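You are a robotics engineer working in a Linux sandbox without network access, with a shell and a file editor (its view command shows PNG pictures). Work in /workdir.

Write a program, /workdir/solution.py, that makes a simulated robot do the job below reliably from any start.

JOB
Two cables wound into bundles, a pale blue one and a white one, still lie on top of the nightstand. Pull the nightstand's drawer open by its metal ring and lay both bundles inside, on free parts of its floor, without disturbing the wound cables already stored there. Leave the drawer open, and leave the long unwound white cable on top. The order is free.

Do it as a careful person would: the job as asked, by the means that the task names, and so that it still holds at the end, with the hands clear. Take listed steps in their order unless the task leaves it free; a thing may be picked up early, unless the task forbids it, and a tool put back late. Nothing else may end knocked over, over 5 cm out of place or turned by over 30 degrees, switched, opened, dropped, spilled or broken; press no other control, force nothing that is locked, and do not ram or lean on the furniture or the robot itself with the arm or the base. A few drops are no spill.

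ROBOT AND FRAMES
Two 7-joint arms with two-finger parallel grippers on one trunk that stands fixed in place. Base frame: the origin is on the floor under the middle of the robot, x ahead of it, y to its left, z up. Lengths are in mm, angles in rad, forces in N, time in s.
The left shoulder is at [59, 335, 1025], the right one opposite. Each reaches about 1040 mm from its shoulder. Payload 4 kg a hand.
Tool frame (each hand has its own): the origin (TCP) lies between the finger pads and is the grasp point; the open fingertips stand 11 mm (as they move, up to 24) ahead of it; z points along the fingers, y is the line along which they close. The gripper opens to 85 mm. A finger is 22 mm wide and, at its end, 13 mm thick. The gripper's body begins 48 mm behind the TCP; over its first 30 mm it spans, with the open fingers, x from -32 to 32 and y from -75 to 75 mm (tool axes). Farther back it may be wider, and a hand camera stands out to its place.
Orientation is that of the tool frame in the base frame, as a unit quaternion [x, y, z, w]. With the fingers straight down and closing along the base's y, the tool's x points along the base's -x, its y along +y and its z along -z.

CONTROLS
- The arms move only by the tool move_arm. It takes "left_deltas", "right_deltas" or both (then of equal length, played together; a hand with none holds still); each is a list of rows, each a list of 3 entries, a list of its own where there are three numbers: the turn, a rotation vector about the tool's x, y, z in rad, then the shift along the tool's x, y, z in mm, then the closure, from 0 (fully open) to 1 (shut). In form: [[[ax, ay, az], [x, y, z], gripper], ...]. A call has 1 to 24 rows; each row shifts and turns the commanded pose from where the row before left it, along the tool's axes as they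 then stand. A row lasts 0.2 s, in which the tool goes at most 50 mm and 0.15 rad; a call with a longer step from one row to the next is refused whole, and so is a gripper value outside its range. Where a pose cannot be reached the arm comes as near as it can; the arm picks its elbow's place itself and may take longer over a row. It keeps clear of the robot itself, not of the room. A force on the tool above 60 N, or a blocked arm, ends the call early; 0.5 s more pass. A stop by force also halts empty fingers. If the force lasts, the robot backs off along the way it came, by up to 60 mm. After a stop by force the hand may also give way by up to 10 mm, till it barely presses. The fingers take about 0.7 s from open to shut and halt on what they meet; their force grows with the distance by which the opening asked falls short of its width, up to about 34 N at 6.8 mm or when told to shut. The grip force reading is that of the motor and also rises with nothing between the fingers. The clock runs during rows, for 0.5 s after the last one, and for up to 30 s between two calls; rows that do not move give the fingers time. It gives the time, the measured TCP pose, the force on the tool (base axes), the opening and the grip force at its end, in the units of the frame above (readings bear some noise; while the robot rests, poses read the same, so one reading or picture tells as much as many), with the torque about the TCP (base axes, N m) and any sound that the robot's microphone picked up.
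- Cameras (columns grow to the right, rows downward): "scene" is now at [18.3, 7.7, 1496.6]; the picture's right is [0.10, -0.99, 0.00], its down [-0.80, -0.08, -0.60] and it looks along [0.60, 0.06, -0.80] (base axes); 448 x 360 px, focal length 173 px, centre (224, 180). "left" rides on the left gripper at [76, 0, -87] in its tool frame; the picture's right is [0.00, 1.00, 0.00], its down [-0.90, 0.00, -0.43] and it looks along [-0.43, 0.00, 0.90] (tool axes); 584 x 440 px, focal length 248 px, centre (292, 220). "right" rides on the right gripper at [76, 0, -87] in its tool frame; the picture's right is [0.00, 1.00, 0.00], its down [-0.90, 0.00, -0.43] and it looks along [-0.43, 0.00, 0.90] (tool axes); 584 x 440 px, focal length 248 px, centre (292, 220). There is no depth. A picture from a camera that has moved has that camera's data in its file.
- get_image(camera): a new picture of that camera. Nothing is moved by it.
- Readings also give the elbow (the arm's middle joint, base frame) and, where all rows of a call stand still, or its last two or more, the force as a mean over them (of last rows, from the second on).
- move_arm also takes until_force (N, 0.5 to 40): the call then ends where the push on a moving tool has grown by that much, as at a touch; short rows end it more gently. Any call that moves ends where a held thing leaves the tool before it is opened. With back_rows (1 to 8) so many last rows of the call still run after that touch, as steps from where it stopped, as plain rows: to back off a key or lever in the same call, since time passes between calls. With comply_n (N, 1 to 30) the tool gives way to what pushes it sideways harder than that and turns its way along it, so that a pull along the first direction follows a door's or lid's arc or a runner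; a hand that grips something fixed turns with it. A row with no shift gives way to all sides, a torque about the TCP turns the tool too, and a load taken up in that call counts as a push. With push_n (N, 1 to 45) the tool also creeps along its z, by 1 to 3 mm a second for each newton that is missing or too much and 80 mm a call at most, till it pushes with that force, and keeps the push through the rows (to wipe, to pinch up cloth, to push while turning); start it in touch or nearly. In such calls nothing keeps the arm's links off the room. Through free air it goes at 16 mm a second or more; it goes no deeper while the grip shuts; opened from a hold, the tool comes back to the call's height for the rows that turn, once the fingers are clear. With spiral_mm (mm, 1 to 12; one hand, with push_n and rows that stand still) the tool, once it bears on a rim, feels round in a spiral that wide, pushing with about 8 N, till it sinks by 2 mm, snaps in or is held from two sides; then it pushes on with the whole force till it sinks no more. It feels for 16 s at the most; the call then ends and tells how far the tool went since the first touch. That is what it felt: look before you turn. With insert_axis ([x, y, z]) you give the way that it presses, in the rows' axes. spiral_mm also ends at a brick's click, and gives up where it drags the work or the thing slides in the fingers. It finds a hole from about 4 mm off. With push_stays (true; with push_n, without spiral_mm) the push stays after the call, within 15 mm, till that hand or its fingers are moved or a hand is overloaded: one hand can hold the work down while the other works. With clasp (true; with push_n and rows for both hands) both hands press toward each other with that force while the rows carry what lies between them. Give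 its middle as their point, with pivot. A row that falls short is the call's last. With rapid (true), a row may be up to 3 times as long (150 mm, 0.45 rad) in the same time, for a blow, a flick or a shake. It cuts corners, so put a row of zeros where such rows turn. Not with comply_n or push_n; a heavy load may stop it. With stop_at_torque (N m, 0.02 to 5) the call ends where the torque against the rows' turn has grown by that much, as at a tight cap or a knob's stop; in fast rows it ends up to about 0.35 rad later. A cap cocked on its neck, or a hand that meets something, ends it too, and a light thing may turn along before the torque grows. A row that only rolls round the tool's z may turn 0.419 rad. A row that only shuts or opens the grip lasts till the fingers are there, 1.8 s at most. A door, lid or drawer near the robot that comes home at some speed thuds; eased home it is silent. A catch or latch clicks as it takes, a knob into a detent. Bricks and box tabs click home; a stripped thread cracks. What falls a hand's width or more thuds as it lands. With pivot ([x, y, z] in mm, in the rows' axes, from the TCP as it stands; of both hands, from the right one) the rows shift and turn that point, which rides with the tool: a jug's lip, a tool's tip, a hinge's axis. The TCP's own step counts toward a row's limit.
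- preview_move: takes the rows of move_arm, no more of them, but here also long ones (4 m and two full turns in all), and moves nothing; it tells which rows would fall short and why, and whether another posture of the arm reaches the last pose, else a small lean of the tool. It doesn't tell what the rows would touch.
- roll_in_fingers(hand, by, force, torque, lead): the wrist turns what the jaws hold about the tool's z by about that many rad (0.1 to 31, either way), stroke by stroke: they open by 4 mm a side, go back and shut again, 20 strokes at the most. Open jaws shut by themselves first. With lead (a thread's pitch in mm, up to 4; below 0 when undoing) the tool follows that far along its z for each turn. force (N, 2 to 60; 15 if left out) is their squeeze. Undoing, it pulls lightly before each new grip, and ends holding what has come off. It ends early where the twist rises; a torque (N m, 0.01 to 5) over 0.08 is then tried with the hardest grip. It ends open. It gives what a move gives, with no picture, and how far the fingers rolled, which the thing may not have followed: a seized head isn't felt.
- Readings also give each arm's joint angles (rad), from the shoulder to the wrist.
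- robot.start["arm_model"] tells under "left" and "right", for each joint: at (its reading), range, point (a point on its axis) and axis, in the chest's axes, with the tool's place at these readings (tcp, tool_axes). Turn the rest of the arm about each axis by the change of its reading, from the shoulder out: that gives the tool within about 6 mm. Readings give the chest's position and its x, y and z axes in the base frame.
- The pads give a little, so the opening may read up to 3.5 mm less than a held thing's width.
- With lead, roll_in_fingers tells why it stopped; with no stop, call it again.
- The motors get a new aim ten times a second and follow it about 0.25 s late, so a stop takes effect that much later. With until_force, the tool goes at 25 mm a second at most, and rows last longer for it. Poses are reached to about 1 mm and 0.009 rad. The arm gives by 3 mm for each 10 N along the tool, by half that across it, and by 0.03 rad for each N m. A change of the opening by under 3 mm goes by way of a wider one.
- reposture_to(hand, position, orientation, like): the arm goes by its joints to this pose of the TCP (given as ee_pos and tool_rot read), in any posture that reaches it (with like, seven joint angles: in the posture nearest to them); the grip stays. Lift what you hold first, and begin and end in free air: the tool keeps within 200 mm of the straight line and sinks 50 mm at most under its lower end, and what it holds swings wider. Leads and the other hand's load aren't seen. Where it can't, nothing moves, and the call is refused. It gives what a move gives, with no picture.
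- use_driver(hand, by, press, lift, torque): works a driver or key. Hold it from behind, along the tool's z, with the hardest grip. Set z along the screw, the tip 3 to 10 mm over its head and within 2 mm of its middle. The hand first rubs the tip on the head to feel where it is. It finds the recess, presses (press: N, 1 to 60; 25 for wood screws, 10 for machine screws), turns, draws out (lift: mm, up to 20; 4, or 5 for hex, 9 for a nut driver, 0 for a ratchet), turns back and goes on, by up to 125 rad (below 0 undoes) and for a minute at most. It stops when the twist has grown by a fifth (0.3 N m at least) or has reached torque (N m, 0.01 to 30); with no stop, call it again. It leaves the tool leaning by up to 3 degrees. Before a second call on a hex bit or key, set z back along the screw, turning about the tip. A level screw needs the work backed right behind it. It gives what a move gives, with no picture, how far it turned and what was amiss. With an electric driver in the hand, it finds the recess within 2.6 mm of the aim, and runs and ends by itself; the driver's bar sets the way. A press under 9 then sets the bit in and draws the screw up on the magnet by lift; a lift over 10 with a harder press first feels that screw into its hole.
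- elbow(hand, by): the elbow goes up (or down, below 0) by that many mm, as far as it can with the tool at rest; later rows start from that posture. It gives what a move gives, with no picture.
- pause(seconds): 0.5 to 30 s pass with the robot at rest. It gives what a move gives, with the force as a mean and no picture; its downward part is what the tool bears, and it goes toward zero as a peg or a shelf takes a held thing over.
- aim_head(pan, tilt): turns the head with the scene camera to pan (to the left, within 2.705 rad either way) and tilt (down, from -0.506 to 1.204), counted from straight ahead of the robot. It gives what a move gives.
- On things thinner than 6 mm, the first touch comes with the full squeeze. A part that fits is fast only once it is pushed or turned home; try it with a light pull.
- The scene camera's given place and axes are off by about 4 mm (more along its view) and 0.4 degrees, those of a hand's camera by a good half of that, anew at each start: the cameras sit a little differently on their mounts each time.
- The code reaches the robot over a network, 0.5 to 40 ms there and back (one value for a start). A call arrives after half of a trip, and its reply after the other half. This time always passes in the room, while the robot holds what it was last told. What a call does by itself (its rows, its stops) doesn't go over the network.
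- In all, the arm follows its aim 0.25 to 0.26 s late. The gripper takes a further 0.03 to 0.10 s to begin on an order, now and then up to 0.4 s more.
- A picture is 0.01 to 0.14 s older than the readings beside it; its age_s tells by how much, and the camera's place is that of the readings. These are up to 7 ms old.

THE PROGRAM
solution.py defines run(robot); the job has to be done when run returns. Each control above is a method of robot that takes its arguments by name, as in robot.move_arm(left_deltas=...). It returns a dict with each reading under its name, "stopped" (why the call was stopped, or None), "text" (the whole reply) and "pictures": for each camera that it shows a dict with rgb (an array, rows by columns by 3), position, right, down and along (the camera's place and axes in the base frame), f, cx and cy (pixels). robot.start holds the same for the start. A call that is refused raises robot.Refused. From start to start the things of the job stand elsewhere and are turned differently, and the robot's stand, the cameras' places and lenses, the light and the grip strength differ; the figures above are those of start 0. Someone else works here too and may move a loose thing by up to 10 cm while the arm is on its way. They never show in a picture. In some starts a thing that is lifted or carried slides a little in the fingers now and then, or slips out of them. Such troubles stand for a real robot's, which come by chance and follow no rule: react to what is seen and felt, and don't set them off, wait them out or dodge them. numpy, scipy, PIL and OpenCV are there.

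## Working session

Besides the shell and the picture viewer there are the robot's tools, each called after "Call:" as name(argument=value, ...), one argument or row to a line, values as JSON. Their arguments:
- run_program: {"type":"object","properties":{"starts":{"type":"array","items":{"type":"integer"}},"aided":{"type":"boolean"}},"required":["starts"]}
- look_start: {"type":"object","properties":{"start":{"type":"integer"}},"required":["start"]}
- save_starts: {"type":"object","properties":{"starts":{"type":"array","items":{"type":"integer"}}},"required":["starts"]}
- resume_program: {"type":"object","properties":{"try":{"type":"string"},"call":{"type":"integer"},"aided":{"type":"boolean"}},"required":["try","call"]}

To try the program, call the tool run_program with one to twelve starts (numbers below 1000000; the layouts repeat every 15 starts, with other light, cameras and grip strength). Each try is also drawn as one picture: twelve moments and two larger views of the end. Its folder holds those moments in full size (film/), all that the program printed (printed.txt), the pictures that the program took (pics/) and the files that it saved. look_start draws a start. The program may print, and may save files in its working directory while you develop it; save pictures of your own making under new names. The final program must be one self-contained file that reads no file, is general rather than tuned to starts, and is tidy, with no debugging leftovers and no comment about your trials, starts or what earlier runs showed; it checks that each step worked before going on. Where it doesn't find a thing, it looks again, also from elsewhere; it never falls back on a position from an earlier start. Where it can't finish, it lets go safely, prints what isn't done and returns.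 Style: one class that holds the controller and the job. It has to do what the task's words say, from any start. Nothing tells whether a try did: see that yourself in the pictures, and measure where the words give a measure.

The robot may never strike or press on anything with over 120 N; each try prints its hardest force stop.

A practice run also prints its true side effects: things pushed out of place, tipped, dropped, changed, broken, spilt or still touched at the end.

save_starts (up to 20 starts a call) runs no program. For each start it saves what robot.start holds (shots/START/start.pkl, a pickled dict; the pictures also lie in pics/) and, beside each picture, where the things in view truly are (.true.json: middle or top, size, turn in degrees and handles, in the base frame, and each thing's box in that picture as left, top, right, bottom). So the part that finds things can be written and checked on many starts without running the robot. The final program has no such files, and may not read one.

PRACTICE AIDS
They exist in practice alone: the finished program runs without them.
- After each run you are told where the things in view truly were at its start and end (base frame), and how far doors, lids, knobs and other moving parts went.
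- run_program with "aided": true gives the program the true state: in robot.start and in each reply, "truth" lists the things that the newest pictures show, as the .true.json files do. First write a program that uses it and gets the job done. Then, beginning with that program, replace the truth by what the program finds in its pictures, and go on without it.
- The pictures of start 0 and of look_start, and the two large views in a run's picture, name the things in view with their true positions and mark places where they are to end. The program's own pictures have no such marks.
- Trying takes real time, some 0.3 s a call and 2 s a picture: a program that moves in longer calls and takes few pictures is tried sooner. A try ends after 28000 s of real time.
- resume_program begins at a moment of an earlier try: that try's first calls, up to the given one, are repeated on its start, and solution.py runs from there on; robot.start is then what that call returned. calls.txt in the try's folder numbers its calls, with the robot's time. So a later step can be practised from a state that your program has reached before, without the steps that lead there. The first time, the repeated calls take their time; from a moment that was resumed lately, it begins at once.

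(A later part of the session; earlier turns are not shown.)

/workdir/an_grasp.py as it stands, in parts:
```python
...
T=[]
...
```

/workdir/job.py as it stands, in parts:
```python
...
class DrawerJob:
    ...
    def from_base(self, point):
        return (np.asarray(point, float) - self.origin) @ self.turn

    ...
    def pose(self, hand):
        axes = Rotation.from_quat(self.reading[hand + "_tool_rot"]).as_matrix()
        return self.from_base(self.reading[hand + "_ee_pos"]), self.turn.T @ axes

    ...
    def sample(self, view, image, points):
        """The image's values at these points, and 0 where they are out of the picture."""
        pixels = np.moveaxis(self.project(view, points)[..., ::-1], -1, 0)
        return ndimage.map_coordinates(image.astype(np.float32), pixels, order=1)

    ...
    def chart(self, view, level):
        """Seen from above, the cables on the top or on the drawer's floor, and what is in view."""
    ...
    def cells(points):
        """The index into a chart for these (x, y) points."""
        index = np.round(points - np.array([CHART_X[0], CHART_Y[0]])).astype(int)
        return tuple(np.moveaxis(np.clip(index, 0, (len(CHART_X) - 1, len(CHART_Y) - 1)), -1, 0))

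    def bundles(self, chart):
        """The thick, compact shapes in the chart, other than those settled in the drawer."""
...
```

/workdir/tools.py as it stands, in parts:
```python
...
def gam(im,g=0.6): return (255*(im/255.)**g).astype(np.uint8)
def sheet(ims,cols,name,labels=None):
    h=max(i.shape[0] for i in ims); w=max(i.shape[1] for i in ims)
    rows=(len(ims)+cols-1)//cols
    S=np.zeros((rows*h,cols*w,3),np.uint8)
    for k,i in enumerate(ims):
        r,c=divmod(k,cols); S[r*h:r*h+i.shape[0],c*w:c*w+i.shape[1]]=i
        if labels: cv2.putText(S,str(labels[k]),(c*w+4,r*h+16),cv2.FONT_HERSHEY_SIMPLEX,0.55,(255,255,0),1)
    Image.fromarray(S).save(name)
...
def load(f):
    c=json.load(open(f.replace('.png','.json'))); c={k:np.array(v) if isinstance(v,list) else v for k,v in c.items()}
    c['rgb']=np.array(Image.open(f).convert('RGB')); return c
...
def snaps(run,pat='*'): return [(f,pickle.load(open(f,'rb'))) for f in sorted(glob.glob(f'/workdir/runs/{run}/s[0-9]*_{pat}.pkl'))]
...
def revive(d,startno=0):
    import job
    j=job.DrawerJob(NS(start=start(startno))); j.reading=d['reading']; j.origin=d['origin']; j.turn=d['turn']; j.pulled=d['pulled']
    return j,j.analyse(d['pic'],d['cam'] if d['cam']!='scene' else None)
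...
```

```bash
cd /workdir && diff job_v2.py job.py; cat exp_plan.py; cat an3.py; cat t_pinch.py; cat shim.py; cat dev.sh
```

```text
539,540c539,540
<     def pinch(bundle, heading, pitch):
<         """The best pinch across the bundle with the pads along heading, or None."""
---
>     def section(bundle, heading):
>         """The bundle's two flanks at each mm along the heading, and the cables around it."""
542,547c542,554
<         along, across = ((bundle.points[::2] - bundle.centre) @ frame).T
<         others = (bundle.others - bundle.centre) @ frame
<         # A leaning pad covers more of the bundle's length, and mostly behind the tool's axis.
<         ahead = PAD_HALF_WIDTH * np.cos(pitch) + 6 * np.sin(pitch)
<         behind = PAD_HALF_WIDTH / np.cos(pitch) + 8 * np.tan(pitch)
<         reach = (ahead + behind) / 2
---
>         along, across = ((bundle.points - bundle.centre) @ frame).T
>         stations, index = np.unique(along.round(), return_inverse=True)
>         low, high = np.full(len(stations), np.inf), np.full(len(stations), -np.inf)
>         np.minimum.at(low, index, across)
>         np.maximum.at(high, index, across)
>         return SimpleNamespace(frame=frame, stations=stations, low=low, high=high,
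>                                origin=bundle.centre, others=(bundle.others - bundle.centre) @ frame)
> 
>     @staticmethod
>     def pinch(section, pitch):
>         """The best pinch across the section, or None: slim, off the plugs and deep where it bears."""
>         stations, low, high = section.stations, section.low, section.high
>         slope, half = max(np.tan(pitch), 0.01), PAD_HALF_WIDTH * np.cos(pitch)
549,550c556,561
<         for offset in range(-12, 13, 2):
<             band = abs(along - offset) <= reach
---
>         for offset in range(-18, 19, 2):
>             # How high the edge of a leaning pad runs above its lowest corner.
>             ahead = stations - offset + half
>             edge = np.where(ahead > 2 * half, np.inf, np.maximum(ahead * slope, -ahead / slope))
>             band = edge < BUNDLE_MID_Z + 3
>             near = band | (abs(stations - offset + 5 * slope) < PAD_HALF_WIDTH + 5)
553,557c564,570
<             low, high = across[band].min(), across[band].max()
<             middle, width = (low + high) / 2, high - low
<             first, second = along[band & (across < low + 2.5)], along[band & (across > high - 2.5)]
<             skew = max(0, first.min() - second.max(), second.min() - first.max())
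<             needed = 2 * abs(across[abs(along - offset) <= reach + 5] - middle).max()
---
>             first, last = low[band].min(), high[band].max()
>             middle, width = (first + last) / 2, last - first
>             contacts = band & (low < first + 2), band & (high > last - 2)
>             shallow = max(edge[contact].min() for contact in contacts)
>             skew = abs(stations[contacts[0], None] - stations[contacts[1]]).min()
>             bulk = np.mean((high - low)[near] ** 3) ** (1 / 3)
>             needed = 2 * max(high[near].max() - middle, middle - low[near].min())
559c572
<             outside = abs(others - (offset, middle)) - (reach + 3, gap / 2 + FINGER_THICKNESS)
---
>             outside = abs(section.others - (offset, middle)) - (17, gap / 2 + FINGER_THICKNESS)
561a575
>                 lag = (BUNDLE_MID_Z - PAD_HALF_WIDTH * np.sin(pitch)) * slope
563,565c577,580
<                     cost=width / 8 + abs(offset) / 8 + skew / 5 + np.clip(6 - room, 0, 20) / 3,
<                     centre=bundle.centre + frame @ (offset + behind - reach, middle),
<                     width=width, gap=gap, tip_height=2.5 if room > 0 else 6.0))
---
>                     cost=(bulk / 3 + width / 10 + abs(offset) / 20 + skew / 8 + shallow / 3
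>                           + np.clip(6 - room, 0, 20) / 3),
>                     centre=section.origin + section.frame @ (offset - lag, middle),
>                     width=width, gap=gap, tip_height=1.5 if room > 0 else 5.5))
575c590
<         return position, self.tip_ahead(pinch.width) - back + 6 * tilt_x
---
>         return position, self.tip_ahead(pinch.width) - back + 6 * tilt_x - pinch.width / 2 * tilt_y
579a595
>         sections = {heading: self.section(bundle, heading) for heading in np.arange(36) * 10 * DEGREE}
581,582c597,598
<         for heading, pitch in product(np.arange(36) * 10 * DEGREE, np.arange(0, 61, 6) * DEGREE):
<             pinch = self.pinch(bundle, heading, pitch)
---
>         for heading, pitch in product(sections, np.arange(0, 61, 6) * DEGREE):
>             pinch = self.pinch(sections[heading], pitch)
588c604
<                     if stretch > WRIST_REACH or bite < 3:
---
>                     if stretch > WRIST_REACH or bite < 1:
591,593c607,609
<                     cost = (pinch.cost + 2.5 * abs(pitch - 12 * DEGREE) + 5 * abs(roll)
<                             + max(0, 9 - bite) / 3 + max(0, stretch - WRIST_REACH + 20) / 25
<                             + 0.3 * (1 - np.cos(heading - bearing)))
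---
>                     cost = (pinch.cost + 2 * pitch + 4 * pitch ** 2 + 4 * abs(roll) + max(0, 9 - bite) / 3
>                             + max(0, stretch - WRIST_REACH + 20) / 25
>                             + 0.4 * (1 - np.cos(heading - bearing)))
597c613
<                                                  gap=pinch.gap, heading=heading))
---
>                                                  gap=pinch.gap, width=pinch.width, heading=heading))

import json as _json
class _Exp(DrawerJob):
    def truth(s,hand):
        r=s.robot.get_image(camera=hand); T=r['truth']
        if isinstance(T,dict): T=T.get('things',T)
        for t in T:
            if t.get('size') and t['name']=='wound cable' and abs(t['size'][0]-74)<1 and t['centre'][2]>480: return t
    def snap(s,cam):
        r=s.robot.get_image(camera=cam); T=r['truth']
        if isinstance(T,dict): T=T.get('things',T)
        for t in T:
            if t.get('size') and t['name']=='wound cable' and abs(t['size'][0]-74)<1 and t['centre'][2]>480: s.t=t
        return s.analyse(r['pictures'][cam],cam)
    def spots(s,bundle,grasp):
        out=[]
        for k in range(60):
            yaw=s.rng.uniform(-1.9,1.9); c=np.array([s.rng.uniform(32,75),s.rng.uniform(95,225)]); R=s.rotation(yaw*Z)
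            p=np.append(c+R[:2,:2]@(grasp.position[:2]-bundle.centre),grasp.position[2])
            if s.stretch(grasp.hand,p,R@grasp.axes)<WRIST_REACH-5: out.append((p,yaw))
        return out+[(grasp.position,0.)]*2
    def carry_paths(s,grasp,place,yaw):
        a=grasp.position+40*Z; b=place+40*Z; R=lambda f:s.rotation(yaw*f*Z)@grasp.axes
        yield [(a,R(0)),(a-40*X,R(0)),((a+b)/2-40*X*0,R(.5)),(b,R(1)),(place,R(1))]
    def run(s):
        s.rng=np.random.default_rng(int(abs(s.reading['left_ee_pos'][0]*10+s.reading['right_ee_pos'][1]*1000))+SEED)
        s.find_nightstand(); s.stowed=0; log=open('trials.jsonl','a')
        for n in range(N):
            B=s.survey_top(); c=s.from_base(s.t['centre'])
            B=[b for b in B if np.linalg.norm(b.centre-c[:2])<25]
            if not B: print('lost'); break
            plan=s.home_in(B[0])
            if not plan: print('noplan',c); continue
            b,g,path=plan; hand=g.hand; t=s.t; c=s.from_base(t['centre']); th=np.radians(t['yaw'])-np.arctan2(s.turn[1,0],s.turn[0,0]); flip=t['tilt']>90
            tip=g.position+g.axes[:,2]*s.tip_ahead(g.width); dd=np.degrees(g.heading-th); phi=(dd+90)%180-90; rev=int(abs((dd+180)%360-180)>90)
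            e=np.array([np.cos(th+np.radians(phi)),np.sin(th+np.radians(phi))]); c0=c[:2]+(-8 if flip else 8)*np.array([-np.sin(th),np.cos(th)])
            P=dict(n=n,phi=round(phi),off=round((tip[:2]-c0)@e),rev=rev,pitch=round(np.degrees(np.arcsin(g.axes[2,0]))),roll_=round(np.degrees(np.arcsin(g.axes[2,1]))),w=round(g.width),gap=g.gap,flip=bool(flip),t0=t['tilt'],hand=hand,cost=round(g.cost,1),tip=0,sq=0)
            ok=s.pick(b,g); P['err']=(s.pose(hand)[0]-g.position).round(1).tolist(); ops=[s.opening(hand) if ok else 0]; P['picked']=bool(ok); P['F']=s.reading[hand+'_grip_force']; P['Fz']=s.reading[hand+'_wrist_force'][2]
            if ok:
                s.follow(hand,path[:1],step=20); ops.append(s.opening(hand))
                if ops[-1]>5: s.follow(hand,path[2:-1],step=20,turn=.1); ops.append(s.opening(hand))
                if ops[-1]>5: s.reading=s.robot.pause(seconds=3); ops.append(s.opening(hand))
                if ops[-1]>5:
                    s.snap(hand); P['t1']=s.t['tilt']; P['dz']=round(s.t['centre'][2]-t['centre'][2]-(s.pose(hand)[0][2]-g.position[2]),1); s.set_down(hand,path[-1])
            P['ops']=ops; print(_json.dumps(P),file=log,flush=True)
            s.let_go(hand,g.gap)
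        print('trials',n)
def run(robot): _Exp(robot).run()
N=20; SEED=0
from an_grasp import *
for a,b in zip(T,T[1:]+[None]): a['jam']=bool(b and b['run']==a['run'] and b['stuck'] and not a['stuck'])
U=[p for p in T if not p['stuck']]
for fam in sorted({p['fam'] for p in U}):
    S=[p for p in U if p['fam']==fam]; print(fam,len(S),'slip',sum(p['slip'] for p in S),'drift',sum(not p['slip'] and not p['good'] for p in S),'jam',sum(p['jam'] for p in S))
    for p in sorted(S,key=lambda p:p['phi']):
        if not p['good'] or p['jam'] or (p['roll'] or 0)>12: print('  ',p['run'],p['n'],'phi',p['phi'],'off',p['off'],'ey',p['ey'],'tip',p['tip'],'pit',p['pitch'],'rl',p['roll_'],'rev',p['rev'],'w',p['w'],'ez',p['err'][2],'F',p['F'],'Fz',p['Fz'],p['ops'],p.get('t1'),p.get('dz'),'JAM'*p['jam'],'FLIP'*p['flip'])
from tools import *
import job,time,sys
def truth(n):
    T=json.load(open(glob.glob(f'/workdir/shots/{n%15}/pics/*scene.true.json')[0]))['things']
    out={}
    for k in range(n%15,54,15):
        for f in glob.glob(f'/workdir/shots/{k}/pics/*.true.json'):
            for t in json.load(open(f))['things']:
                if t['name']=='wound cable' and t['centre'][2]>500: out[int(t['size'][0])]=t
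    return out
ims=[];lab=[]
for d0 in sorted(glob.glob('/workdir/runs/01[012]_*')+glob.glob('/workdir/runs/009_*')):
    run=d0.split('/')[-1]; n=int(run.split('start')[1]); TT=truth(n); done=set()
    for f,d in snaps(run,'home_in')+snaps(run,'*look*'):
        j,v=revive(d,n%15); c=j.chart(v,520); B=j.bundles(c)
        for b in B:
            for L,t in TT.items():
                ct=j.from_base(t['centre'])
                if np.linalg.norm(ct[:2]-b.centre)>12 or not b.whole or L in done or np.linalg.norm(j.pose(d['cam'])[0][:2]-b.centre)>80: continue
                done.add(L); t0=time.time(); G=[g for g in j.grasps(b,None)[:40] if j.keeps_clear(g,b)]; dt=time.time()-t0
                if not G: print(run,L,'none'); continue
                g=G[0]; th=np.radians(t['yaw'])-np.arctan2(j.turn[1,0],j.turn[0,0])
                tip=g.position+g.axes[:,2]*j.tip_ahead(g.width); dd=np.degrees(g.heading-th); phi=(dd+90)%180-90; rev=int(abs((dd+180)%360-180)>90)
                e=np.array([np.cos(th+np.radians(phi)),np.sin(th+np.radians(phi))]); c0=ct[:2]+8*np.array([-np.sin(th),np.cos(th)])*(L==74)
                print(run,L,g.hand,f'phi {phi:4.0f} off {(tip[:2]-c0)@e:4.0f} rev {rev} head {np.degrees(g.heading):4.0f} pitch {np.degrees(np.arcsin(g.axes[2,0])):3.0f} roll {np.degrees(np.arcsin(g.axes[2,1])):3.0f} w {g.width:.0f} gap {g.gap} cost {g.cost:.1f} {dt:.1f}s')


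import time as _time, pickle as _pickle
class _Debug(DrawerJob):
    n = 0
    def log(s, *a): print(f"[{s.reading['t']:.1f}]", *a, file=open('log.txt', 'a'))
    def follow(s, hand, path, **kw):
        ok = super().follow(hand, path, **kw); r = s.reading
        s.log('follow', hand, np.round(path[-1][0]), 'err', np.round(s.pose(hand)[0]-path[-1][0], 1), 'F', r[hand+'_wrist_force'], 'op', r[hand+'_opening'], 'q', np.round(r[hand+'_joint angles'], 1).tolist(), 'elb', round(r[hand+'_elbow'][2]), ok, r['stopped'] or '', [l for l in r['text'].split('\n') if 'reach' in l or 'sound' in l or 'heard' in l] or '')
        return ok
    def grip(s, hand, w):
        super().grip(hand, w); s.log('grip', round(w), s.opening(hand), s.reading[hand+'_grip_force'], s.reading['stopped'] or '')
    def feasible(s, hand, path):
        rows = s.rows(hand, path, np.inf, np.inf)
        try: t = s.robot.preview_move(**{hand+'_deltas': rows})['text']
        except s.robot.Refused as e: s.log('REFUSED', e); return False
        if 'fall short' in t: s.log('  preview', len(rows), t[:150])
        return 'fall short' not in t
    def snap(s, cam):
        v = super().snap(cam); s.n += 1
        d = {k: getattr(v, k) for k in ('rgb', 'position', 'right', 'down', 'along', 'f', 'cx', 'cy')}
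        import sys; who = sys._getframe(1).f_code.co_name
        if who == 'views': who = sys._getframe(2).f_code.co_name
        _pickle.dump(dict(pic=d, cam=cam, who=who, origin=s.origin, turn=s.turn, pulled=s.pulled, reading={k: x for k, x in s.reading.items() if k != 'pictures'}), open(f's{s.n:02d}_{who}.pkl', 'wb'))
        return v
    def find_exactly(s, v):
        r = super().find_exactly(v); s.log('EXACT', r, s.origin.round(1), np.degrees(np.arctan2(s.turn[1, 0], s.turn[0, 0])).round(2)); return r
    def park(s, hand):
        was = hand in s.parked; super().park(hand)
        if not was: s.log('PARK', hand, np.round(s.reading[hand+'_joint angles'], 1).tolist(), s.reading['stopped'] or '')
    def pull_ring(s, *a):
        s.log('FRAME', s.origin.round(1)); super().pull_ring(*a); s.log('PULLED', round(s.pulled, 1))
    def still_there(s, *a):
        r = super().still_there(*a); s.log('THERE', r); return r
    def find_ring(s, v):
        r = super().find_ring(v); s.log('RING', r); return r
    def bundles(s, *a, **k):
        r = super().bundles(*a, **k); s.log('BUNDLES', [(b.level, (s.origin[:2]+s.turn[:2, :2]@b.centre).round().tolist(), len(b.points), bool(b.whole), bool(b.alone)) for b in r]); return r
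    def pick(s, b, g):
        z = g.axes[:, 2]; s.log('PICK', g.hand, g.position.round(), 'head', round(np.degrees(g.heading)), 'tilt', round(np.degrees(np.arccos(-z[2]))), 'roll', round(np.degrees(np.arcsin(g.axes[2, 1]))), 'gap', round(g.gap), 'cost', round(g.cost, 1)); return super().pick(b, g)
def run(robot):
    t = _time.time(); j = _Debug(robot); j.run(); print('real', round(_time.time()-t))
#!/bin/sh
cat /workdir/job.py /workdir/shim.py > /workdir/solution.py
```

```bash
cd /workdir && cat exp_grasp.py; cat tools.py; cat brief.py; ls runs | tail -40
```

```text
import json as _json
OUT=np.array([(-36,0),(-35,12),(-28,24),(-20,27),(-13,25),(-8,21),(8,21),(18,25),(30,25),(37,15),(36,3),(30,-4),(25,-6),(25,-9),(35,-14),(30,-25),(17,-19),(2,-13),(3,-9),(-5,-5),(-6,0),(-12,-2),(-22,-7),(-26,-6),(-27,-15),(-29,-22),(-37,-22),(-38,-15)],float)
OUT=np.vstack([np.linspace(a,b,12) for a,b in zip(OUT,np.roll(OUT,-1,0))])
class _Exp(DrawerJob):
    def truth(s,hand):
        r=s.robot.get_image(camera=hand); T=r['truth']
        if isinstance(T,dict): T=T.get('things',T)
        for t in T:
            if t.get('size') and t['name']=='wound cable' and abs(t['size'][0]-74)<1 and t['centre'][2]>480: return t
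    def run(s):
        rng=np.random.default_rng(int(abs(s.reading['left_ee_pos'][0]*10+s.reading['right_ee_pos'][1]*1000)))
        s.find_nightstand(); hand='left'; s.park('right')
        home=np.array([85.,130.]); log=open('trials.jsonl','a')
        s.travel(hand,(np.array([60,130,700.]),s.tool_axes(0,0)))
        for n in range(N):
            t=s.truth(hand)
            if t is None:
                s.travel(hand,(np.array([40,130,750.]),s.tool_axes(0,0))); t=s.truth(hand)
                if t is None: break
            c=s.from_base(t['centre']); th=np.radians(t['yaw'])-np.arctan2(s.turn[1,0],s.turn[0,0]); flip=t['tilt']>90
            if c[0]<10 or abs(c[1])>255: break
            for k in range(30):
                P=pick(rng); P['stuck']=t['centre'][2]>545
                if not n: P.update(pitch=0,roll_=0)
                sgn=-1 if flip else 1
                h=th+sgn*np.radians(P['phi']); fr=np.array([[np.cos(h),-np.sin(h)],[np.sin(h),np.cos(h)]])
                R=np.array([[np.cos(th),-np.sin(th)],[np.sin(th),np.cos(th)]])
                al,ac=(((OUT-(0,8))*(1,sgn))@R.T@fr).T; c0=c[:2]+R@(0,8*sgn)
                band=abs(al-P['off'])<=13; lo,hi=ac[band].min(),ac[band].max(); mid=(lo+hi)/2
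                gap=min(85,2*abs(ac[abs(al-P['off'])<=19]-mid).max()+16)
                head=(h+np.pi*P['rev']+np.pi)%(2*np.pi)-np.pi
                if abs(head)>2.1: continue
                pit=np.radians(P['pitch']); axes=s.tool_axes(head,pit,np.radians(P['roll_']))
                pin=SimpleNamespace(centre=c0+fr@(P['off'],mid+P['ey']),width=hi-lo,gap=gap,tip_height=P['tip'])
                pos,bite=s.seat(pin,axes,TOP_Z)
                s.closure[hand]=1-gap/85
                path=s.route(hand,(pos-50*axes[:,2],axes),[(pos,axes)])
                if path: break
            else: break
            s.follow(hand,path); s.follow(hand,[(pos-10*axes[:,2],axes)],step=20); s.follow(hand,[(pos,axes)],step=10)
            P.update(n=n,flip=bool(flip),t0=t['tilt'],w=round(hi-lo,1),err=(s.pose(hand)[0]-pos).round(1).tolist())
            if P['sq']:
                ask=gap; st=[]
                while ask>6:
                    ask=min(ask-3.2,hi-lo+2) if not st and gap-(hi-lo+2)>3.2 else ask-3.2; s.grip(hand,ask); st.append((round(ask,1),s.opening(hand),s.reading[hand+'_grip_force']))
                    if s.reading[hand+'_grip_force']>P['sq']: break
                P['st']=st[-3:]; P['ns']=len(st)
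            else: s.grip(hand,0)
            ops=[s.opening(hand)]; P['F']=s.reading[hand+'_grip_force']; P['Fz']=s.reading[hand+'_wrist_force'][2]
            ok=s.follow(hand,[(pos+25*Z,axes)],step=15); ops.append(s.opening(hand))
            yaw=((np.pi/2-th+np.pi/2)%np.pi-np.pi/2); yaw=float(np.clip(head+yaw,-1.9,1.9)-head)
            p2=np.append(home+s.rotation(yaw*Z)[:2,:2]@(pos[:2]-c[:2]),pos[2]); a2=s.rotation(yaw*Z)@axes
            if ops[-1]>5:
                s.follow(hand,[(pos+25*Z+d,axes) for d in (15*X,0*X,15*Y,0*X)]+[(p2+25*Z,a2)],step=20,turn=.1); ops.append(s.opening(hand))
            if ops[-1]>5:
                s.reading=s.robot.pause(seconds=4); ops.append(s.opening(hand))
            Fe=s.reading[hand+'_grip_force']
            if ops[-1]>5:
                t2=s.truth(hand); P['t1']=t2 and t2['tilt']; P['dz']=t2 and round(t2['centre'][2]-t['centre'][2]-(s.pose(hand)[0][2]-pos[2]),1)
                s.feel(hand,(p2,a2),3)
            P['ops']=ops; P['Fe']=Fe; print(_json.dumps(P),file=log,flush=True)
            s.grip(hand,gap); s.nudge(hand,-60*s.pose(hand)[1][:,2],step=25)
        print('trials',n)
def run(robot): _Exp(robot).run()
N=44
def pick(rng):
    fam=str(rng.choice(['long','plug','waist'],p=[.42,.36,.22]))
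    phi,off={'long':(rng.integers(55,126),rng.integers(-8,9)),'plug':(rng.integers(-40,1),rng.integers(9,25)),'waist':(rng.integers(-40,-9),rng.integers(-6,8))}[fam]
    return dict(fam=fam,phi=int(phi),off=int(off),ey=round(rng.normal()*2,1),tip=float(rng.choice([-1.5,0.5])),pitch=int(rng.choice([0,12,20,28])),roll_=int(rng.choice([0,0,-5,5])),rev=int(rng.integers(2)),sq=0)
import numpy as np, cv2, json, pickle
from PIL import Image
def gam(im,g=0.6): return (255*(im/255.)**g).astype(np.uint8)
def sheet(ims,cols,name,labels=None):
    h=max(i.shape[0] for i in ims); w=max(i.shape[1] for i in ims)
    rows=(len(ims)+cols-1)//cols
    S=np.zeros((rows*h,cols*w,3),np.uint8)
    for k,i in enumerate(ims):
        r,c=divmod(k,cols); S[r*h:r*h+i.shape[0],c*w:c*w+i.shape[1]]=i
        if labels: cv2.putText(S,str(labels[k]),(c*w+4,r*h+16),cv2.FONT_HERSHEY_SIMPLEX,0.55,(255,255,0),1)
    Image.fromarray(S).save(name)
def start(i): return pickle.load(open(f'/workdir/shots/{i}/start.pkl','rb'))
def load(f):
    c=json.load(open(f.replace('.png','.json'))); c={k:np.array(v) if isinstance(v,list) else v for k,v in c.items()}
    c['rgb']=np.array(Image.open(f).convert('RGB')); return c
def ray(c,u,v): return c['along']+c['right']*(u-c['cx'])/c['f']+c['down']*(v-c['cy'])/c['f']
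def hit(c,u,v,axis,val):
    d=ray(c,u,v); return c['position']+d*(val-c['position'][axis])/d[axis]
def proj(c,p):
    d=np.asarray(p,float)-c['position']; z=d@c['along']; return np.stack([c['cx']+c['f']*(d@c['right'])/z,c['cy']+c['f']*(d@c['down'])/z],-1)
def ortho(c,o,ex,ey,w,h,res=1.):
    a,b=np.meshgrid(np.arange(int(w/res))*res,np.arange(int(h/res))*res)
    P=np.asarray(o,float)+a[...,None]*np.asarray(ex,float)+b[...,None]*np.asarray(ey,float)
    uv=proj(c,P).astype(np.float32)-0.5
    return cv2.remap(c['rgb'],uv[...,0],uv[...,1],cv2.INTER_CUBIC)
def tri(obs):
    A=np.zeros((3,3));b=np.zeros(3)
    for c,u,v in obs:
        d=ray(c,u,v); d/=np.linalg.norm(d); M=np.eye(3)-np.outer(d,d); A+=M;b+=M@c['position']
    return np.linalg.solve(A,b)
def grid(im,step,col=(0,255,0)):
    im=im.copy(); im[::step,::2]=col; im[::2,::step]=col; return im
import glob
def snaps(run,pat='*'): return [(f,pickle.load(open(f,'rb'))) for f in sorted(glob.glob(f'/workdir/runs/{run}/s[0-9]*_{pat}.pkl'))]
def contact(run,pat='*',cols=5,scale=.62,name='/workdir/v/a.png'):
    S=snaps(run,pat)
    sheet([cv2.resize(gam(d['pic']['rgb'],.75),None,fx=scale,fy=scale,interpolation=cv2.INTER_AREA) for f,d in S],cols,name,[f.split('/')[-2][4:]+' '+f.split('/')[-1][:-4] for f,d in S])
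from types import SimpleNamespace as NS
def revive(d,startno=0):
    import job
    j=job.DrawerJob(NS(start=start(startno))); j.reading=d['reading']; j.origin=d['origin']; j.turn=d['turn']; j.pulled=d['pulled']
    return j,j.analyse(d['pic'],d['cam'] if d['cam']!='scene' else None)
def overlay(j,v,level,known=None):
    import job
    c=j.chart(v,level); j.settled=np.zeros_like(c.cables) if known is None else known; B=j.bundles(c)
    x,y=np.meshgrid(job.CHART_X,job.CHART_Y,indexing='ij'); g=np.dstack([x,y,np.full(x.shape,level+13.)])
    im=gam(np.dstack([j.sample(v,v.rgb[...,k],g) for k in range(3)]),.7)
    im[~c.seen]//=3
    def cont(m,col): cv2.drawContours(im,cv2.findContours(m.astype(np.uint8),cv2.RETR_LIST,cv2.CHAIN_APPROX_NONE)[0],-1,col,1)
    im=np.ascontiguousarray(im); cont(c.cables,(255,255,0))
    for b in B: cont(b.shape,(0,255,0) if b.whole else (255,0,255))
    im=im[::-1,::-1]
    return (im[140:520,50:-50] if level==520 else im[420:800,50:-50]),B
import sys,re,glob
for pat in sys.argv[1:]:
  for d in sorted(glob.glob('/workdir/runs/'+pat)):
    print('==',d.split('/')[-1]); out=None; nprev=0; hov=0
    for l in open(d+'/log.txt'):
        t=l.split(']')[0][1:]
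        if 'preview' in l: nprev+=1
        elif 'PULLED' in l: print('  ',l.strip())
        elif 'PICK' in l:
            if out: print(out)
            out=f'   {t} prev{nprev} '+re.sub(r'\s+',' ',l.split('PICK')[1].strip())+' |'; nprev=0; on=False
        elif out and 'THERE False' in l: out+=' NOT-THERE'
        elif out and 'grip 0 ' in l: w=l.split(); out+=f' g{w[3]}/{w[4]}'; on=True
        elif out and ' grip ' in l: on=False
        elif out and 'follow' in l and on:
            op=re.search(r' op ([-\d.]+)',l)[1]; e=re.search(r'err \[(.*?)\]',l)[1].split()
            out+=' '+op
            if 'left the tool' in l: 
                g=re.search(r'follow \w+ \[(.*?)\]',l)[1].split(); out+=f' SLIP@{t}{[round(float(a)+float(b)) for a,b in zip(g,e)]}'
            elif 'stopped' in l: out+=f'(T{e[2]})'
        elif 'follow' in l and ' False' in l and out: out+=' [miss '+re.search(r'err \[(.*?)\]',l)[1]+']'
    print(out)
009_start38
010_start14
010_start22
010_start3
010_start38
011_start101
011_start102
011_start103
011_start105
011_start106
011_start107
011_start110
011_start111
012_start102
012_start103
012_start106
013_start103
013_start13
013_start21
013_start28
013_start43
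013_start6
014_start103
014_start13
014_start14
014_start22
014_start3
014_start6
015_start102
015_start103
015_start105
015_start107
015_start22
015_start3
016_start103
016_start13
016_start14
016_start28
016_start43
016_start6
```

```bash
cd /workdir && cat an_grasp.py && python an3.py '016*' | head -60; ls v; ls runs/011_start103
```

```text
import json,glob,sys,numpy as np
T=[]
for pat in sys.argv[1:]:
  for f in sorted(glob.glob(f'/workdir/runs/{pat}/trials.jsonl')):
    for l in open(f):
        p=json.loads(l); p['run']=f.split('/')[-2][9:]; o=p['ops']
        p['slip']=len(o)<4 or o[-1]<5; p['drift']=o[0]-o[-1]
        p['roll']=None if p['slip'] or p.get('t1') is None else abs(p['t1']-p['t0'])
        p['good']=not p['slip'] and p['drift']<1.0
        T.append(p)
def tab(key,T=T,f=lambda v:v):
    for v in sorted({f(p[key]) for p in T}):
        S=[p for p in T if f(p[key])==v]
        print(f'  {key}={v}: n={len(S)} slip={sum(p["slip"] for p in S)} drift>1={sum(not p["slip"] and not p["good"] for p in S)} F={np.mean([p["F"] for p in S]):.0f}')
if __name__=='__main__':
    for k in ('run','tip','pitch','rev','flip','sq'): tab(k)
    tab('off',f=lambda v:v//6*6); tab('phi',f=lambda v:v//10*10)
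long 120 slip 4 drift 8 jam 0
   103 3 phi 63 off -6 ey -0.6 tip 0.5 pit 0 rl -5 rev 0 w 74.7 ez -0.7 F 43.3 Fz 7.0 [62.6, 62.6, 9.6, 0.0] None None  
   28 34 phi 64 off -8 ey -2.5 tip -1.5 pit 0 rl -5 rev 0 w 74.6 ez 1.2 F 23.2 Fz 10.4 [59.0, 11.9, 11.9, 11.9] 7 -21.9  
   14 18 phi 73 off -4 ey -2.3 tip 0.5 pit 28 rl 5 rev 1 w 74.5 ez -0.1 F 20.1 Fz 4.2 [64.8, 64.3, 62.8, 62.8] 9 -3.6  
   103 37 phi 77 off 2 ey 1.0 tip 0.5 pit 0 rl 5 rev 0 w 71.2 ez -0.7 F 41.9 Fz 3.3 [65.1, 63.6, 63.6, 63.6] 9 -2.5  
   6 39 phi 79 off 2 ey -2.1 tip -1.5 pit 28 rl 5 rev 0 w 71.4 ez 1.0 F 37.2 Fz 4.6 [64.6, 64.0, 64.0, 63.4] 10 -5.7  
   28 31 phi 87 off 8 ey -0.9 tip 0.5 pit 20 rl 5 rev 0 w 71.9 ez -0.6 F 23.7 Fz 3.1 [67.0, 65.2, 64.9, 64.9] 11 -4.2  
   103 12 phi 89 off 6 ey 0.2 tip -1.5 pit 20 rl 0 rev 0 w 72.6 ez 0.6 F 35.1 Fz 11.2 [0.0, 0.0] None None  
   43 40 phi 99 off -6 ey 0.1 tip -1.5 pit 28 rl 5 rev 0 w 78.8 ez 0.4 F 33.1 Fz 7.2 [65.2, 63.6, 63.6, 63.6] 11 -7.9  
   103 16 phi 105 off 2 ey 1.4 tip 0.5 pit 28 rl 0 rev 0 w 79.2 ez -1.0 F 42.8 Fz 6.3 [64.5, 0.0] None None  
   14 42 phi 110 off 4 ey -0.9 tip 0.5 pit 28 rl 5 rev 1 w 80.7 ez -0.3 F 19.5 Fz 6.4 [64.1, 0.2] None None  
   13 32 phi 114 off -8 ey -3.8 tip 0.5 pit 28 rl 5 rev 0 w 82.7 ez -1.3 F 40.2 Fz 8.4 [39.5, 34.2, 34.2, 34.2] 10 -7.3  
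   43 13 phi 120 off 1 ey -1.1 tip -1.5 pit 12 rl -5 rev 0 w 82.5 ez 0.5 F 33.6 Fz 4.0 [82.3, 82.3, 80.9, 80.9] 5 -2.2  
plug 92 slip 6 drift 7 jam 0
   43 43 phi -39 off 13 ey 2.2 tip 0.5 pit 28 rl 5 rev 1 w 47.2 ez -0.6 F 34.1 Fz 11.1 [27.9, 0.0] None None  
   43 26 phi -35 off 22 ey -0.1 tip 0.5 pit 28 rl 0 rev 1 w 47.2 ez 0.6 F 33.4 Fz 14.6 [29.4, 29.4, 18.6, 18.6] 53 -19.4  
   14 36 phi -34 off 21 ey -2.0 tip 0.5 pit 12 rl -5 rev 0 w 47.2 ez 1.3 F 18.6 Fz 11.6 [32.0, 30.1, 30.1, 30.1] 22 -9.2  
   28 8 phi -34 off 12 ey -0.8 tip 0.5 pit 28 rl 5 rev 1 w 47.2 ez 0.8 F 22.7 Fz 2.3 [45.8, 0.2] None None  
   103 22 phi -32 off 23 ey 1.6 tip 0.5 pit 28 rl 5 rev 0 w 47.1 ez 0.6 F 42.9 Fz 0.5 [47.3, 47.3, 46.2, 46.2] 6 0.9  
   103 31 phi -27 off 16 ey -0.6 tip 0.5 pit 20 rl 5 rev 0 w 46.6 ez 7.3 F 34.2 Fz 5.9 [0.0, 0.0] None None  
   14 6 phi -14 off 10 ey -4.1 tip 0.5 pit 20 rl 0 rev 0 w 45.1 ez 0.9 F 18.4 Fz 5.2 [41.7, 0.0] None None  
   103 5 phi -12 off 16 ey -0.8 tip -1.5 pit 28 rl 5 rev 0 w 47.2 ez -0.4 F 41.8 Fz 3.7 [44.2, 0.0] None None  
   13 27 phi -9 off 15 ey 2.0 tip -1.5 pit 20 rl 0 rev 0 w 47.3 ez -1.4 F 37.3 Fz 5.6 [44.9, 28.9, 28.9, 28.9] 23 -12.8  
   14 38 phi -9 off 15 ey 1.2 tip 0.5 pit 20 rl 5 rev 0 w 47.3 ez -0.3 F 19.8 Fz 5.5 [44.0, 18.0, 0.0] None None  
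   103 1 phi -7 off 9 ey 0.2 tip 0.5 pit 0 rl 0 rev 0 w 44.9 ez 1.5 F 42.5 Fz 2.6 [37.1, 28.7, 28.7, 28.7] 22 -0.6  
   103 40 phi -3 off 9 ey -2.7 tip 0.5 pit 28 rl -5 rev 0 w 45.2 ez -0.8 F 44.3 Fz 11.6 [21.5, 18.7, 17.8, 17.8] 45 -13.4  
   28 9 phi -2 off 11 ey 0.5 tip -1.5 pit 20 rl 0 rev 0 w 46.8 ez -0.5 F 23.4 Fz 10.4 [38.2, 28.8, 28.8, 28.8] 27 -10.5  
waist 52 slip 7 drift 4 jam 0
   103 21 phi -38 off 0 ey -1.2 tip -1.5 pit 20 rl 5 rev 0 w 77.6 ez -0.9 F 44.0 Fz 3.1 [26.4, 0.1] None None  
   103 20 phi -36 off 2 ey 2.1 tip -1.5 pit 20 rl 5 rev 0 w 76.1 ez -0.1 F 43.6 Fz 15.4 [24.5, 0.0] None None  
   13 42 phi -34 off 2 ey -2.2 tip 0.5 pit 28 rl 0 rev 1 w 73.8 ez -0.2 F 37.8 Fz 8.5 [42.9, 0.1] None None  
   103 39 phi -31 off 7 ey -1.5 tip 0.5 pit 0 rl 0 rev 0 w 47.0 ez -1.2 F 43.3 Fz 1.9 [45.2, 45.2, 44.1, 44.1] 13 -0.5  
   13 11 phi -31 off 0 ey -3.7 tip -1.5 pit 28 rl 0 rev 1 w 69.7 ez -1.7 F 39.6 Fz 12.4 [39.8, 17.8, 17.3, 17.3] 25 -23.3  
   103 26 phi -28 off 7 ey -0.3 tip 0.5 pit 20 rl 5 rev 0 w 46.7 ez 8.9 F 33.5 Fz 6.6 [0.0, 0.0] None None  
   103 42 phi -26 off 5 ey 4.3 tip 0.5 pit 0 rl 0 rev 1 w 45.5 ez -0.6 F 43.6 Fz 2.8 [45.3, 45.3, 44.0, 44.0] 13 0.2  
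   103 36 phi -18 off 3 ey 0.4 tip -1.5 pit 12 rl -5 rev 0 w 42.6 ez -0.2 F 43.9 Fz 6.2 [24.6, 0.0] None None  
   14 19 phi -15 off 5 ey 2.0 tip -1.5 pit 20 rl 0 rev 0 w 43.2 ez 1.2 F 19.7 Fz 2.6 [42.5, 0.1] None None  
   43 10 phi -14 off -2 ey -3.8 tip 0.5 pit 20 rl 5 rev 0 w 39.4 ez 0.6 F 0.1 Fz 5.4 [1.4, 0.0] None None  
   103 19 phi -13 off 1 ey -0.3 tip -1.5 pit 12 rl 0 rev 1 w 41.7 ez -1.5 F 42.3 Fz 5.5 [37.4, 29.4, 29.4, 29.4] 10 -4.0  
a.png
hands.png
scenes.png
calls.txt
film
film.png
log.txt
pics
printed.txt
s01_find_nightstand.pkl
s02_pinch_ring.pkl
s03_survey_drawer.pkl
s04_survey_top.pkl
s05_home_in.pkl
s06_still_there.pkl
s07_survey_drawer.pkl
s08_home_in.pkl
s09_still_there.pkl
s10_survey_drawer.pkl
s11_survey_top.pkl
s12_home_in.pkl
s13_still_there.pkl
s14_survey_drawer.pkl
s15_survey_top.pkl
solution.py
```

```bash
cd /workdir && cat > t_show.py <<'E'
from tools import *
import job
ims=[];lab=[]
for d0 in sorted(glob.glob('/workdir/runs/01[01]_*')):
    run=d0.split('/')[-1]; n=int(run.split('start')[1])
    for f,d in snaps(run,'home_in'):
        j,v=revive(d,n%15); c=j.chart(v,520); B=j.bundles(c)
        for b in B:
            if np.linalg.norm(j.pose(d['cam'])[0][:2]-b.centre)>70: continue
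            P=b.points-b.centre; w,V=np.linalg.eigh(P.T@P); L=np.ptp(P@V[:,1])
            if L>88: continue
            a,bb=np.meshgrid(np.arange(-60,60,.5),np.arange(-60,60,.5))
            g=np.dstack([b.centre[0]-bb,b.centre[1]-a,np.full(a.shape,533.)])
            im=np.ascontiguousarray(gam(np.dstack([j.sample(v,v.rgb[...,k],g) for k in range(3)]),.8))
            m=b.shape[j.cells(g[...,:2])]
            cv2.drawContours(im,cv2.findContours(m.astype(np.uint8),cv2.RETR_LIST,cv2.CHAIN_APPROX_NONE)[0],-1,(0,255,0),1)
            ims.append(im); lab.append(f'{n} L{L:.0f} p{np.degrees(np.arccos(-j.pose(d["cam"])[1][2,2])):.0f}')
sheet(ims[:15],5,'v/a.png',lab)
E
python t_show.py
```

```text
(no output)
```

View /workdir/v/a.png

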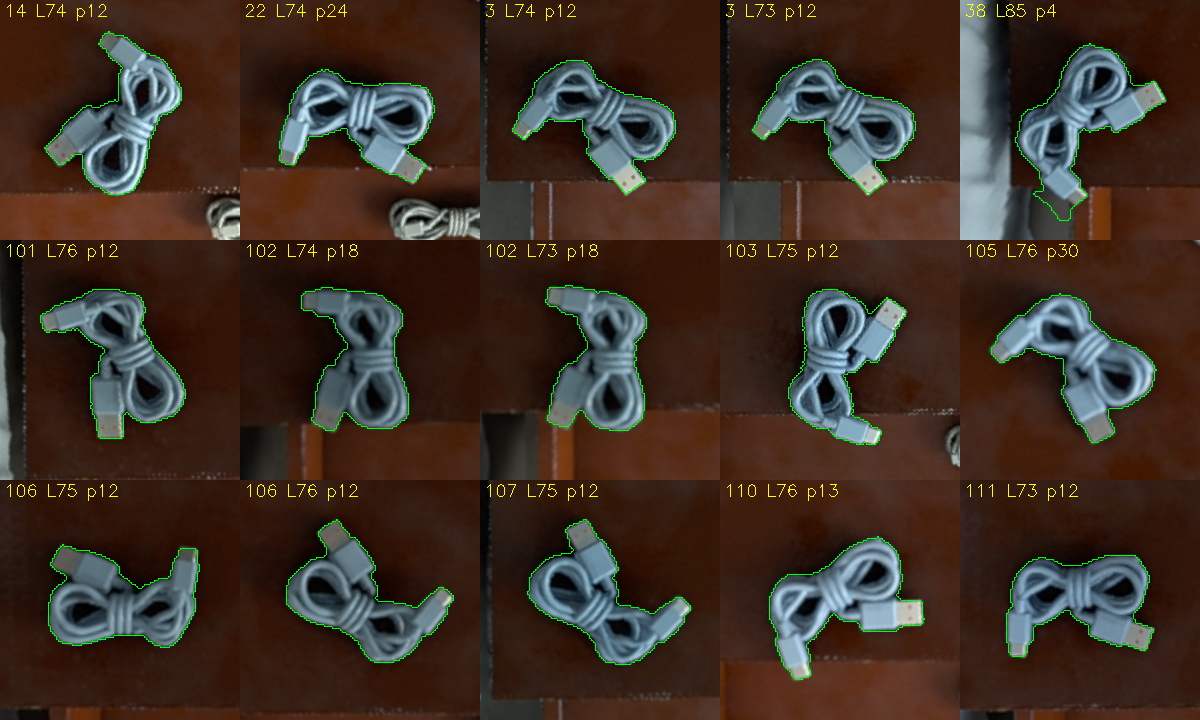

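```bash
cd /workdir && cat > t_map.py <<'E'
import sys; sys.argv=['x','013*','014*','015*','016*']
from an_grasp import *
for a,b in zip(T,T[1:]+[None]): a['jam']=bool(b and b['run']==a['run'] and b.get('stuck') and not a.get('stuck'))
U=[p for p in T if not p.get('stuck') and not p['sq']]
print(len(U))
import collections
for lo,hi in ((0,13),(14,22),(23,40)):
    print('pitch',lo,hi)
    offs=list(range(-24,25,6))
    print('phi\\off '+''.join(f'{o:>9}' for o in offs))
    for ph in range(-40,130,10):
        row=''
        for o in offs:
            S=[p for p in U if lo<=p['pitch']<=hi and ph<=p['phi']<ph+10 and o-3<=p['off']<o+3]
            row+=f"{sum(p['slip'] for p in S)}/{sum(not p['slip'] and p['drift']>2.5 for p in S)}/{sum(p['jam'] for p in S)}:{len(S)}".rjust(9) if S else ' '*9
        if row.strip(): print(f'{ph:7} '+row)
L=[p for p in U if p.get('fam') in('long','plug')]
for fam in ('long','plug'):
    for name,S in (('good',[p for p in L if p['fam']==fam and not p['slip'] and p['drift']<2.5]),('bad',[p for p in L if p['fam']==fam and (p['slip'] or p['drift']>=2.5)])):
        print(fam,name,'w-op',sorted(round(p['w']-p['ops'][0]) for p in S)); print('   Fz',sorted(round(p['Fz']) for p in S))
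E
python t_map.py
```

```text
619
pitch 0 13
phi\off       -24      -18      -12       -6        0        6       12       18       24
    -40                              0/0/0:4  0/0/0:1  0/0/0:2  0/0/0:2  0/0/0:7  0/0/0:2
    -30                    0/0/0:13  0/0/0:7  0/0/0:7 0/0/0:10  0/0/0:5  0/0/0:6  0/0/0:4
    -20                     0/2/0:5 1/0/0:11  0/1/0:7  1/0/0:8  1/0/0:9  0/0/0:6  0/0/0:5
    -10            0/0/0:1 1/2/0:13 0/1/0:38  0/0/0:5  1/0/0:4 0/2/0:10  0/0/0:8  1/0/0:8
      0            0/0/0:2  0/0/0:9 1/0/0:11  0/0/0:2 0/2/0:15  0/1/0:4  0/0/0:2  0/0/0:1
     10            0/0/0:1  1/0/0:8  0/0/0:3  0/0/0:3  2/1/0:6  0/0/0:1  0/0/0:5         
     20            0/0/0:2  0/1/0:3  0/0/0:3 0/0/0:10  0/0/0:1           0/0/0:3  0/0/0:3
     30                              0/0/0:2                                             
     50                              0/0/0:1           0/0/0:4                           
     60                              1/1/0:4  0/0/0:4  0/0/0:3                           
     70                              0/0/0:2  0/0/0:2  0/0/0:4                           
     80                              0/0/0:2  0/0/0:2  0/0/0:2                           
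     90                              0/0/0:5  0/0/0:1                                    
    100                              0/0/0:2  0/0/0:7  0/0/0:3                           
    110                              0/0/0:2  0/0/0:3  0/0/0:1                           
    120                              0/0/0:1  0/0/0:3  0/0/0:1                           
pitch 14 22
phi\off       -24      -18      -12       -6        0        6       12       18       24
    -40                              0/0/0:1  2/0/0:4  0/0/0:3  0/0/0:5  0/0/0:1  0/0/0:3
    -30                                       0/0/0:2  1/0/0:1           1/0/0:2  0/0/0:2
    -20            1/0/0:2  0/0/0:1  0/0/0:4 1/1/0:11  1/0/0:3  1/0/0:5                  
    -10                     0/0/0:2  1/0/0:3  0/0/0:4           1/1/0:2  1/1/0:5  0/0/0:1
      0                     0/0/0:2                    1/0/0:1                           
     20                     0/0/0:1                    1/0/0:1                           
     50                              0/0/0:1                                             
     60                                                0/0/0:2                           
     70                              0/0/0:1           0/0/0:3                           
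     80                              0/0/0:1  0/0/0:2  1/0/0:3                           
     90                              0/0/0:2  0/0/0:1  0/0/0:2                           
    100                              0/0/0:1  0/0/0:2  0/0/0:2                           
    110                              0/0/0:1  0/0/0:3  0/0/0:2                           
    120                                                0/0/0:1                           
pitch 23 40
phi\off       -24      -18      -12       -6        0        6       12       18       24
    -40                                       1/1/0:3           2/0/0:2  0/0/0:3  0/1/0:3
    -30                              0/0/0:4  0/0/0:3  0/0/0:4  0/0/0:2  0/0/0:5  0/0/0:4
    -20            0/0/0:1  0/0/0:1  0/0/0:4  0/0/0:2  0/0/0:1  1/0/0:1  1/0/0:3  0/0/0:4
    -10                     0/0/0:1  1/0/0:1  1/1/0:7  1/1/0:4  0/2/0:4  0/0/0:2  0/0/0:1
      0                     0/0/0:1  0/0/0:4           1/0/0:1  1/2/0:5  0/0/0:3  0/0/0:1
     10            0/1/0:5  0/0/0:2  0/0/0:4  0/1/0:2  1/0/0:1  1/0/0:1  0/0/0:1  1/0/0:2
     20   0/0/0:1                    0/1/0:2  0/0/0:1  1/2/0:3  1/0/0:2  1/0/0:2         
     50                              0/0/0:3  0/0/0:1                                    
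     60                                       0/0/0:4  0/0/0:1                           
     70                              0/0/0:2  0/0/0:1  0/0/0:3                           
     80                              0/0/0:1           0/0/0:1                           
     90                              0/0/0:1  0/0/0:4                                    
    100                                       1/0/0:2  0/0/0:1                           
    110                              0/1/0:3           1/0/0:1                           
    120                                       0/0/0:1  0/0/0:1                           
long good w-op [-1, -1, 0, 0, 0, 0, 0, 0, 0, 0, 0, 0, 0, 0, 0, 0, 1, 1, 1, 1, 1, 1, 1, 1, 1, 1, 1, 1, 1, 1, 1, 1, 1, 2, 2, 2, 2, 2, 2, 2, 2, 2, 2, 2, 2, 2, 3, 3, 4, 4, 4, 4, 4, 4, 4, 4, 5, 5, 5, 5, 5, 5, 6, 6, 6, 6, 6, 6, 6, 6, 6, 6, 6, 6, 7, 7, 7, 7, 7, 7, 7, 7, 8, 8, 8, 8, 9, 9, 9, 9, 9, 9, 9, 10, 10, 10, 10, 10, 11, 12, 12, 12, 12, 14, 14, 30, 30, 30, 31, 32, 48, 48, 48, 63]
   Fz [0, 0, 0, 0, 0, 0, 1, 1, 1, 2, 2, 2, 2, 2, 2, 2, 2, 2, 2, 2, 2, 2, 2, 3, 3, 3, 3, 3, 3, 3, 3, 3, 3, 3, 3, 3, 3, 3, 3, 3, 3, 3, 3, 3, 3, 3, 3, 3, 3, 3, 3, 3, 4, 4, 4, 4, 4, 4, 4, 4, 4, 4, 4, 4, 4, 4, 4, 4, 4, 4, 4, 4, 4, 5, 5, 5, 5, 5, 5, 5, 5, 5, 5, 5, 5, 5, 6, 6, 6, 6, 6, 6, 6, 6, 6, 6, 6, 6, 7, 7, 7, 7, 8, 8, 8, 8, 8, 8, 8, 8, 9, 11, 12, 17]
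long bad w-op [12, 15, 16, 17, 43, 73]
   Fz [6, 6, 7, 8, 10, 11]
plug good w-op [-1, -1, -1, -1, -1, -1, -1, 0, 0, 0, 0, 0, 0, 0, 0, 0, 0, 0, 0, 0, 0, 0, 0, 0, 0, 0, 0, 0, 0, 0, 0, 0, 0, 0, 0, 0, 0, 0, 0, 0, 0, 0, 0, 0, 0, 0, 0, 0, 0, 0, 0, 0, 0, 0, 0, 0, 0, 0, 1, 1, 1, 1, 1, 1, 1, 1, 1, 1, 1, 1, 2, 2, 2, 2, 2, 15, 17, 17, 17, 18, 19]
   Fz [-1, -1, -1, 0, 0, 0, 0, 0, 0, 0, 0, 0, 0, 0, 0, 0, 0, 0, 0, 1, 1, 1, 1, 2, 2, 2, 2, 2, 2, 2, 2, 2, 2, 2, 2, 2, 2, 3, 3, 3, 3, 3, 3, 3, 3, 3, 3, 3, 3, 3, 3, 3, 3, 3, 3, 3, 3, 3, 3, 3, 3, 3, 3, 3, 4, 4, 4, 4, 4, 4, 4, 4, 4, 5, 5, 5, 6, 8, 10, 12, 12]
plug bad w-op [1, 2, 3, 3, 3, 8, 9, 18, 19, 24, 47]
   Fz [2, 3, 4, 5, 6, 6, 6, 10, 11, 12, 15]
```

```bash
cd /workdir && cat > t_masks.py <<'E'
from tools import *
import job,pickle
def truth(n):
    out={}
    for k in range(n%15,54,15):
        for f in glob.glob(f'/workdir/shots/{k}/pics/*.true.json'):
            for t in json.load(open(f))['things']:
                if t['name']=='wound cable' and t['centre'][2]>500: out[int(t['size'][0])]=t
    return out
M=[]
for d0 in sorted(glob.glob('/workdir/runs/01[012]_*')+glob.glob('/workdir/runs/009_*')):
    run=d0.split('/')[-1]; n=int(run.split('start')[1]); TT=truth(n); done=set()
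    for f,d in snaps(run,'survey_top')[:1]+snaps(run,'home_in'):
        j,v=revive(d,n%15); c=j.chart(v,520); B=j.bundles(c)
        for b in B:
            for L,t in TT.items():
                ct=j.from_base(t['centre']); key=(L,d['who'])
                if np.linalg.norm(ct[:2]-b.centre)>12 or not b.whole or key in done: continue
                if d['who']=='home_in' and np.linalg.norm(j.pose(d['cam'])[0][:2]-b.centre)>80: continue
                done.add(key); th=np.radians(t['yaw'])-np.arctan2(j.turn[1,0],j.turn[0,0])
                a,bb=np.meshgrid(np.arange(-75,75,.625),np.arange(-75,75,.625))
                g=np.dstack([b.centre[0]-bb,b.centre[1]-a,np.full(a.shape,533.)])
                im=np.ascontiguousarray(gam(np.dstack([j.sample(v,v.rgb[...,k],g) for k in range(3)]),.8))
                M.append(dict(n=n,L=L,who=d['who'],b=b,th=th,ct=ct,origin=j.origin,turn=j.turn,im=im))
pickle.dump(M,open('masks.pkl','wb')); print(len(M))
W=[m for m in M if m['L']>80 and m['who']=='home_in']
sheet([m['im'] for m in W[:10]],5,'v/a.png',[m['n'] for m in W])
E
python t_masks.py
```

```text
81
```

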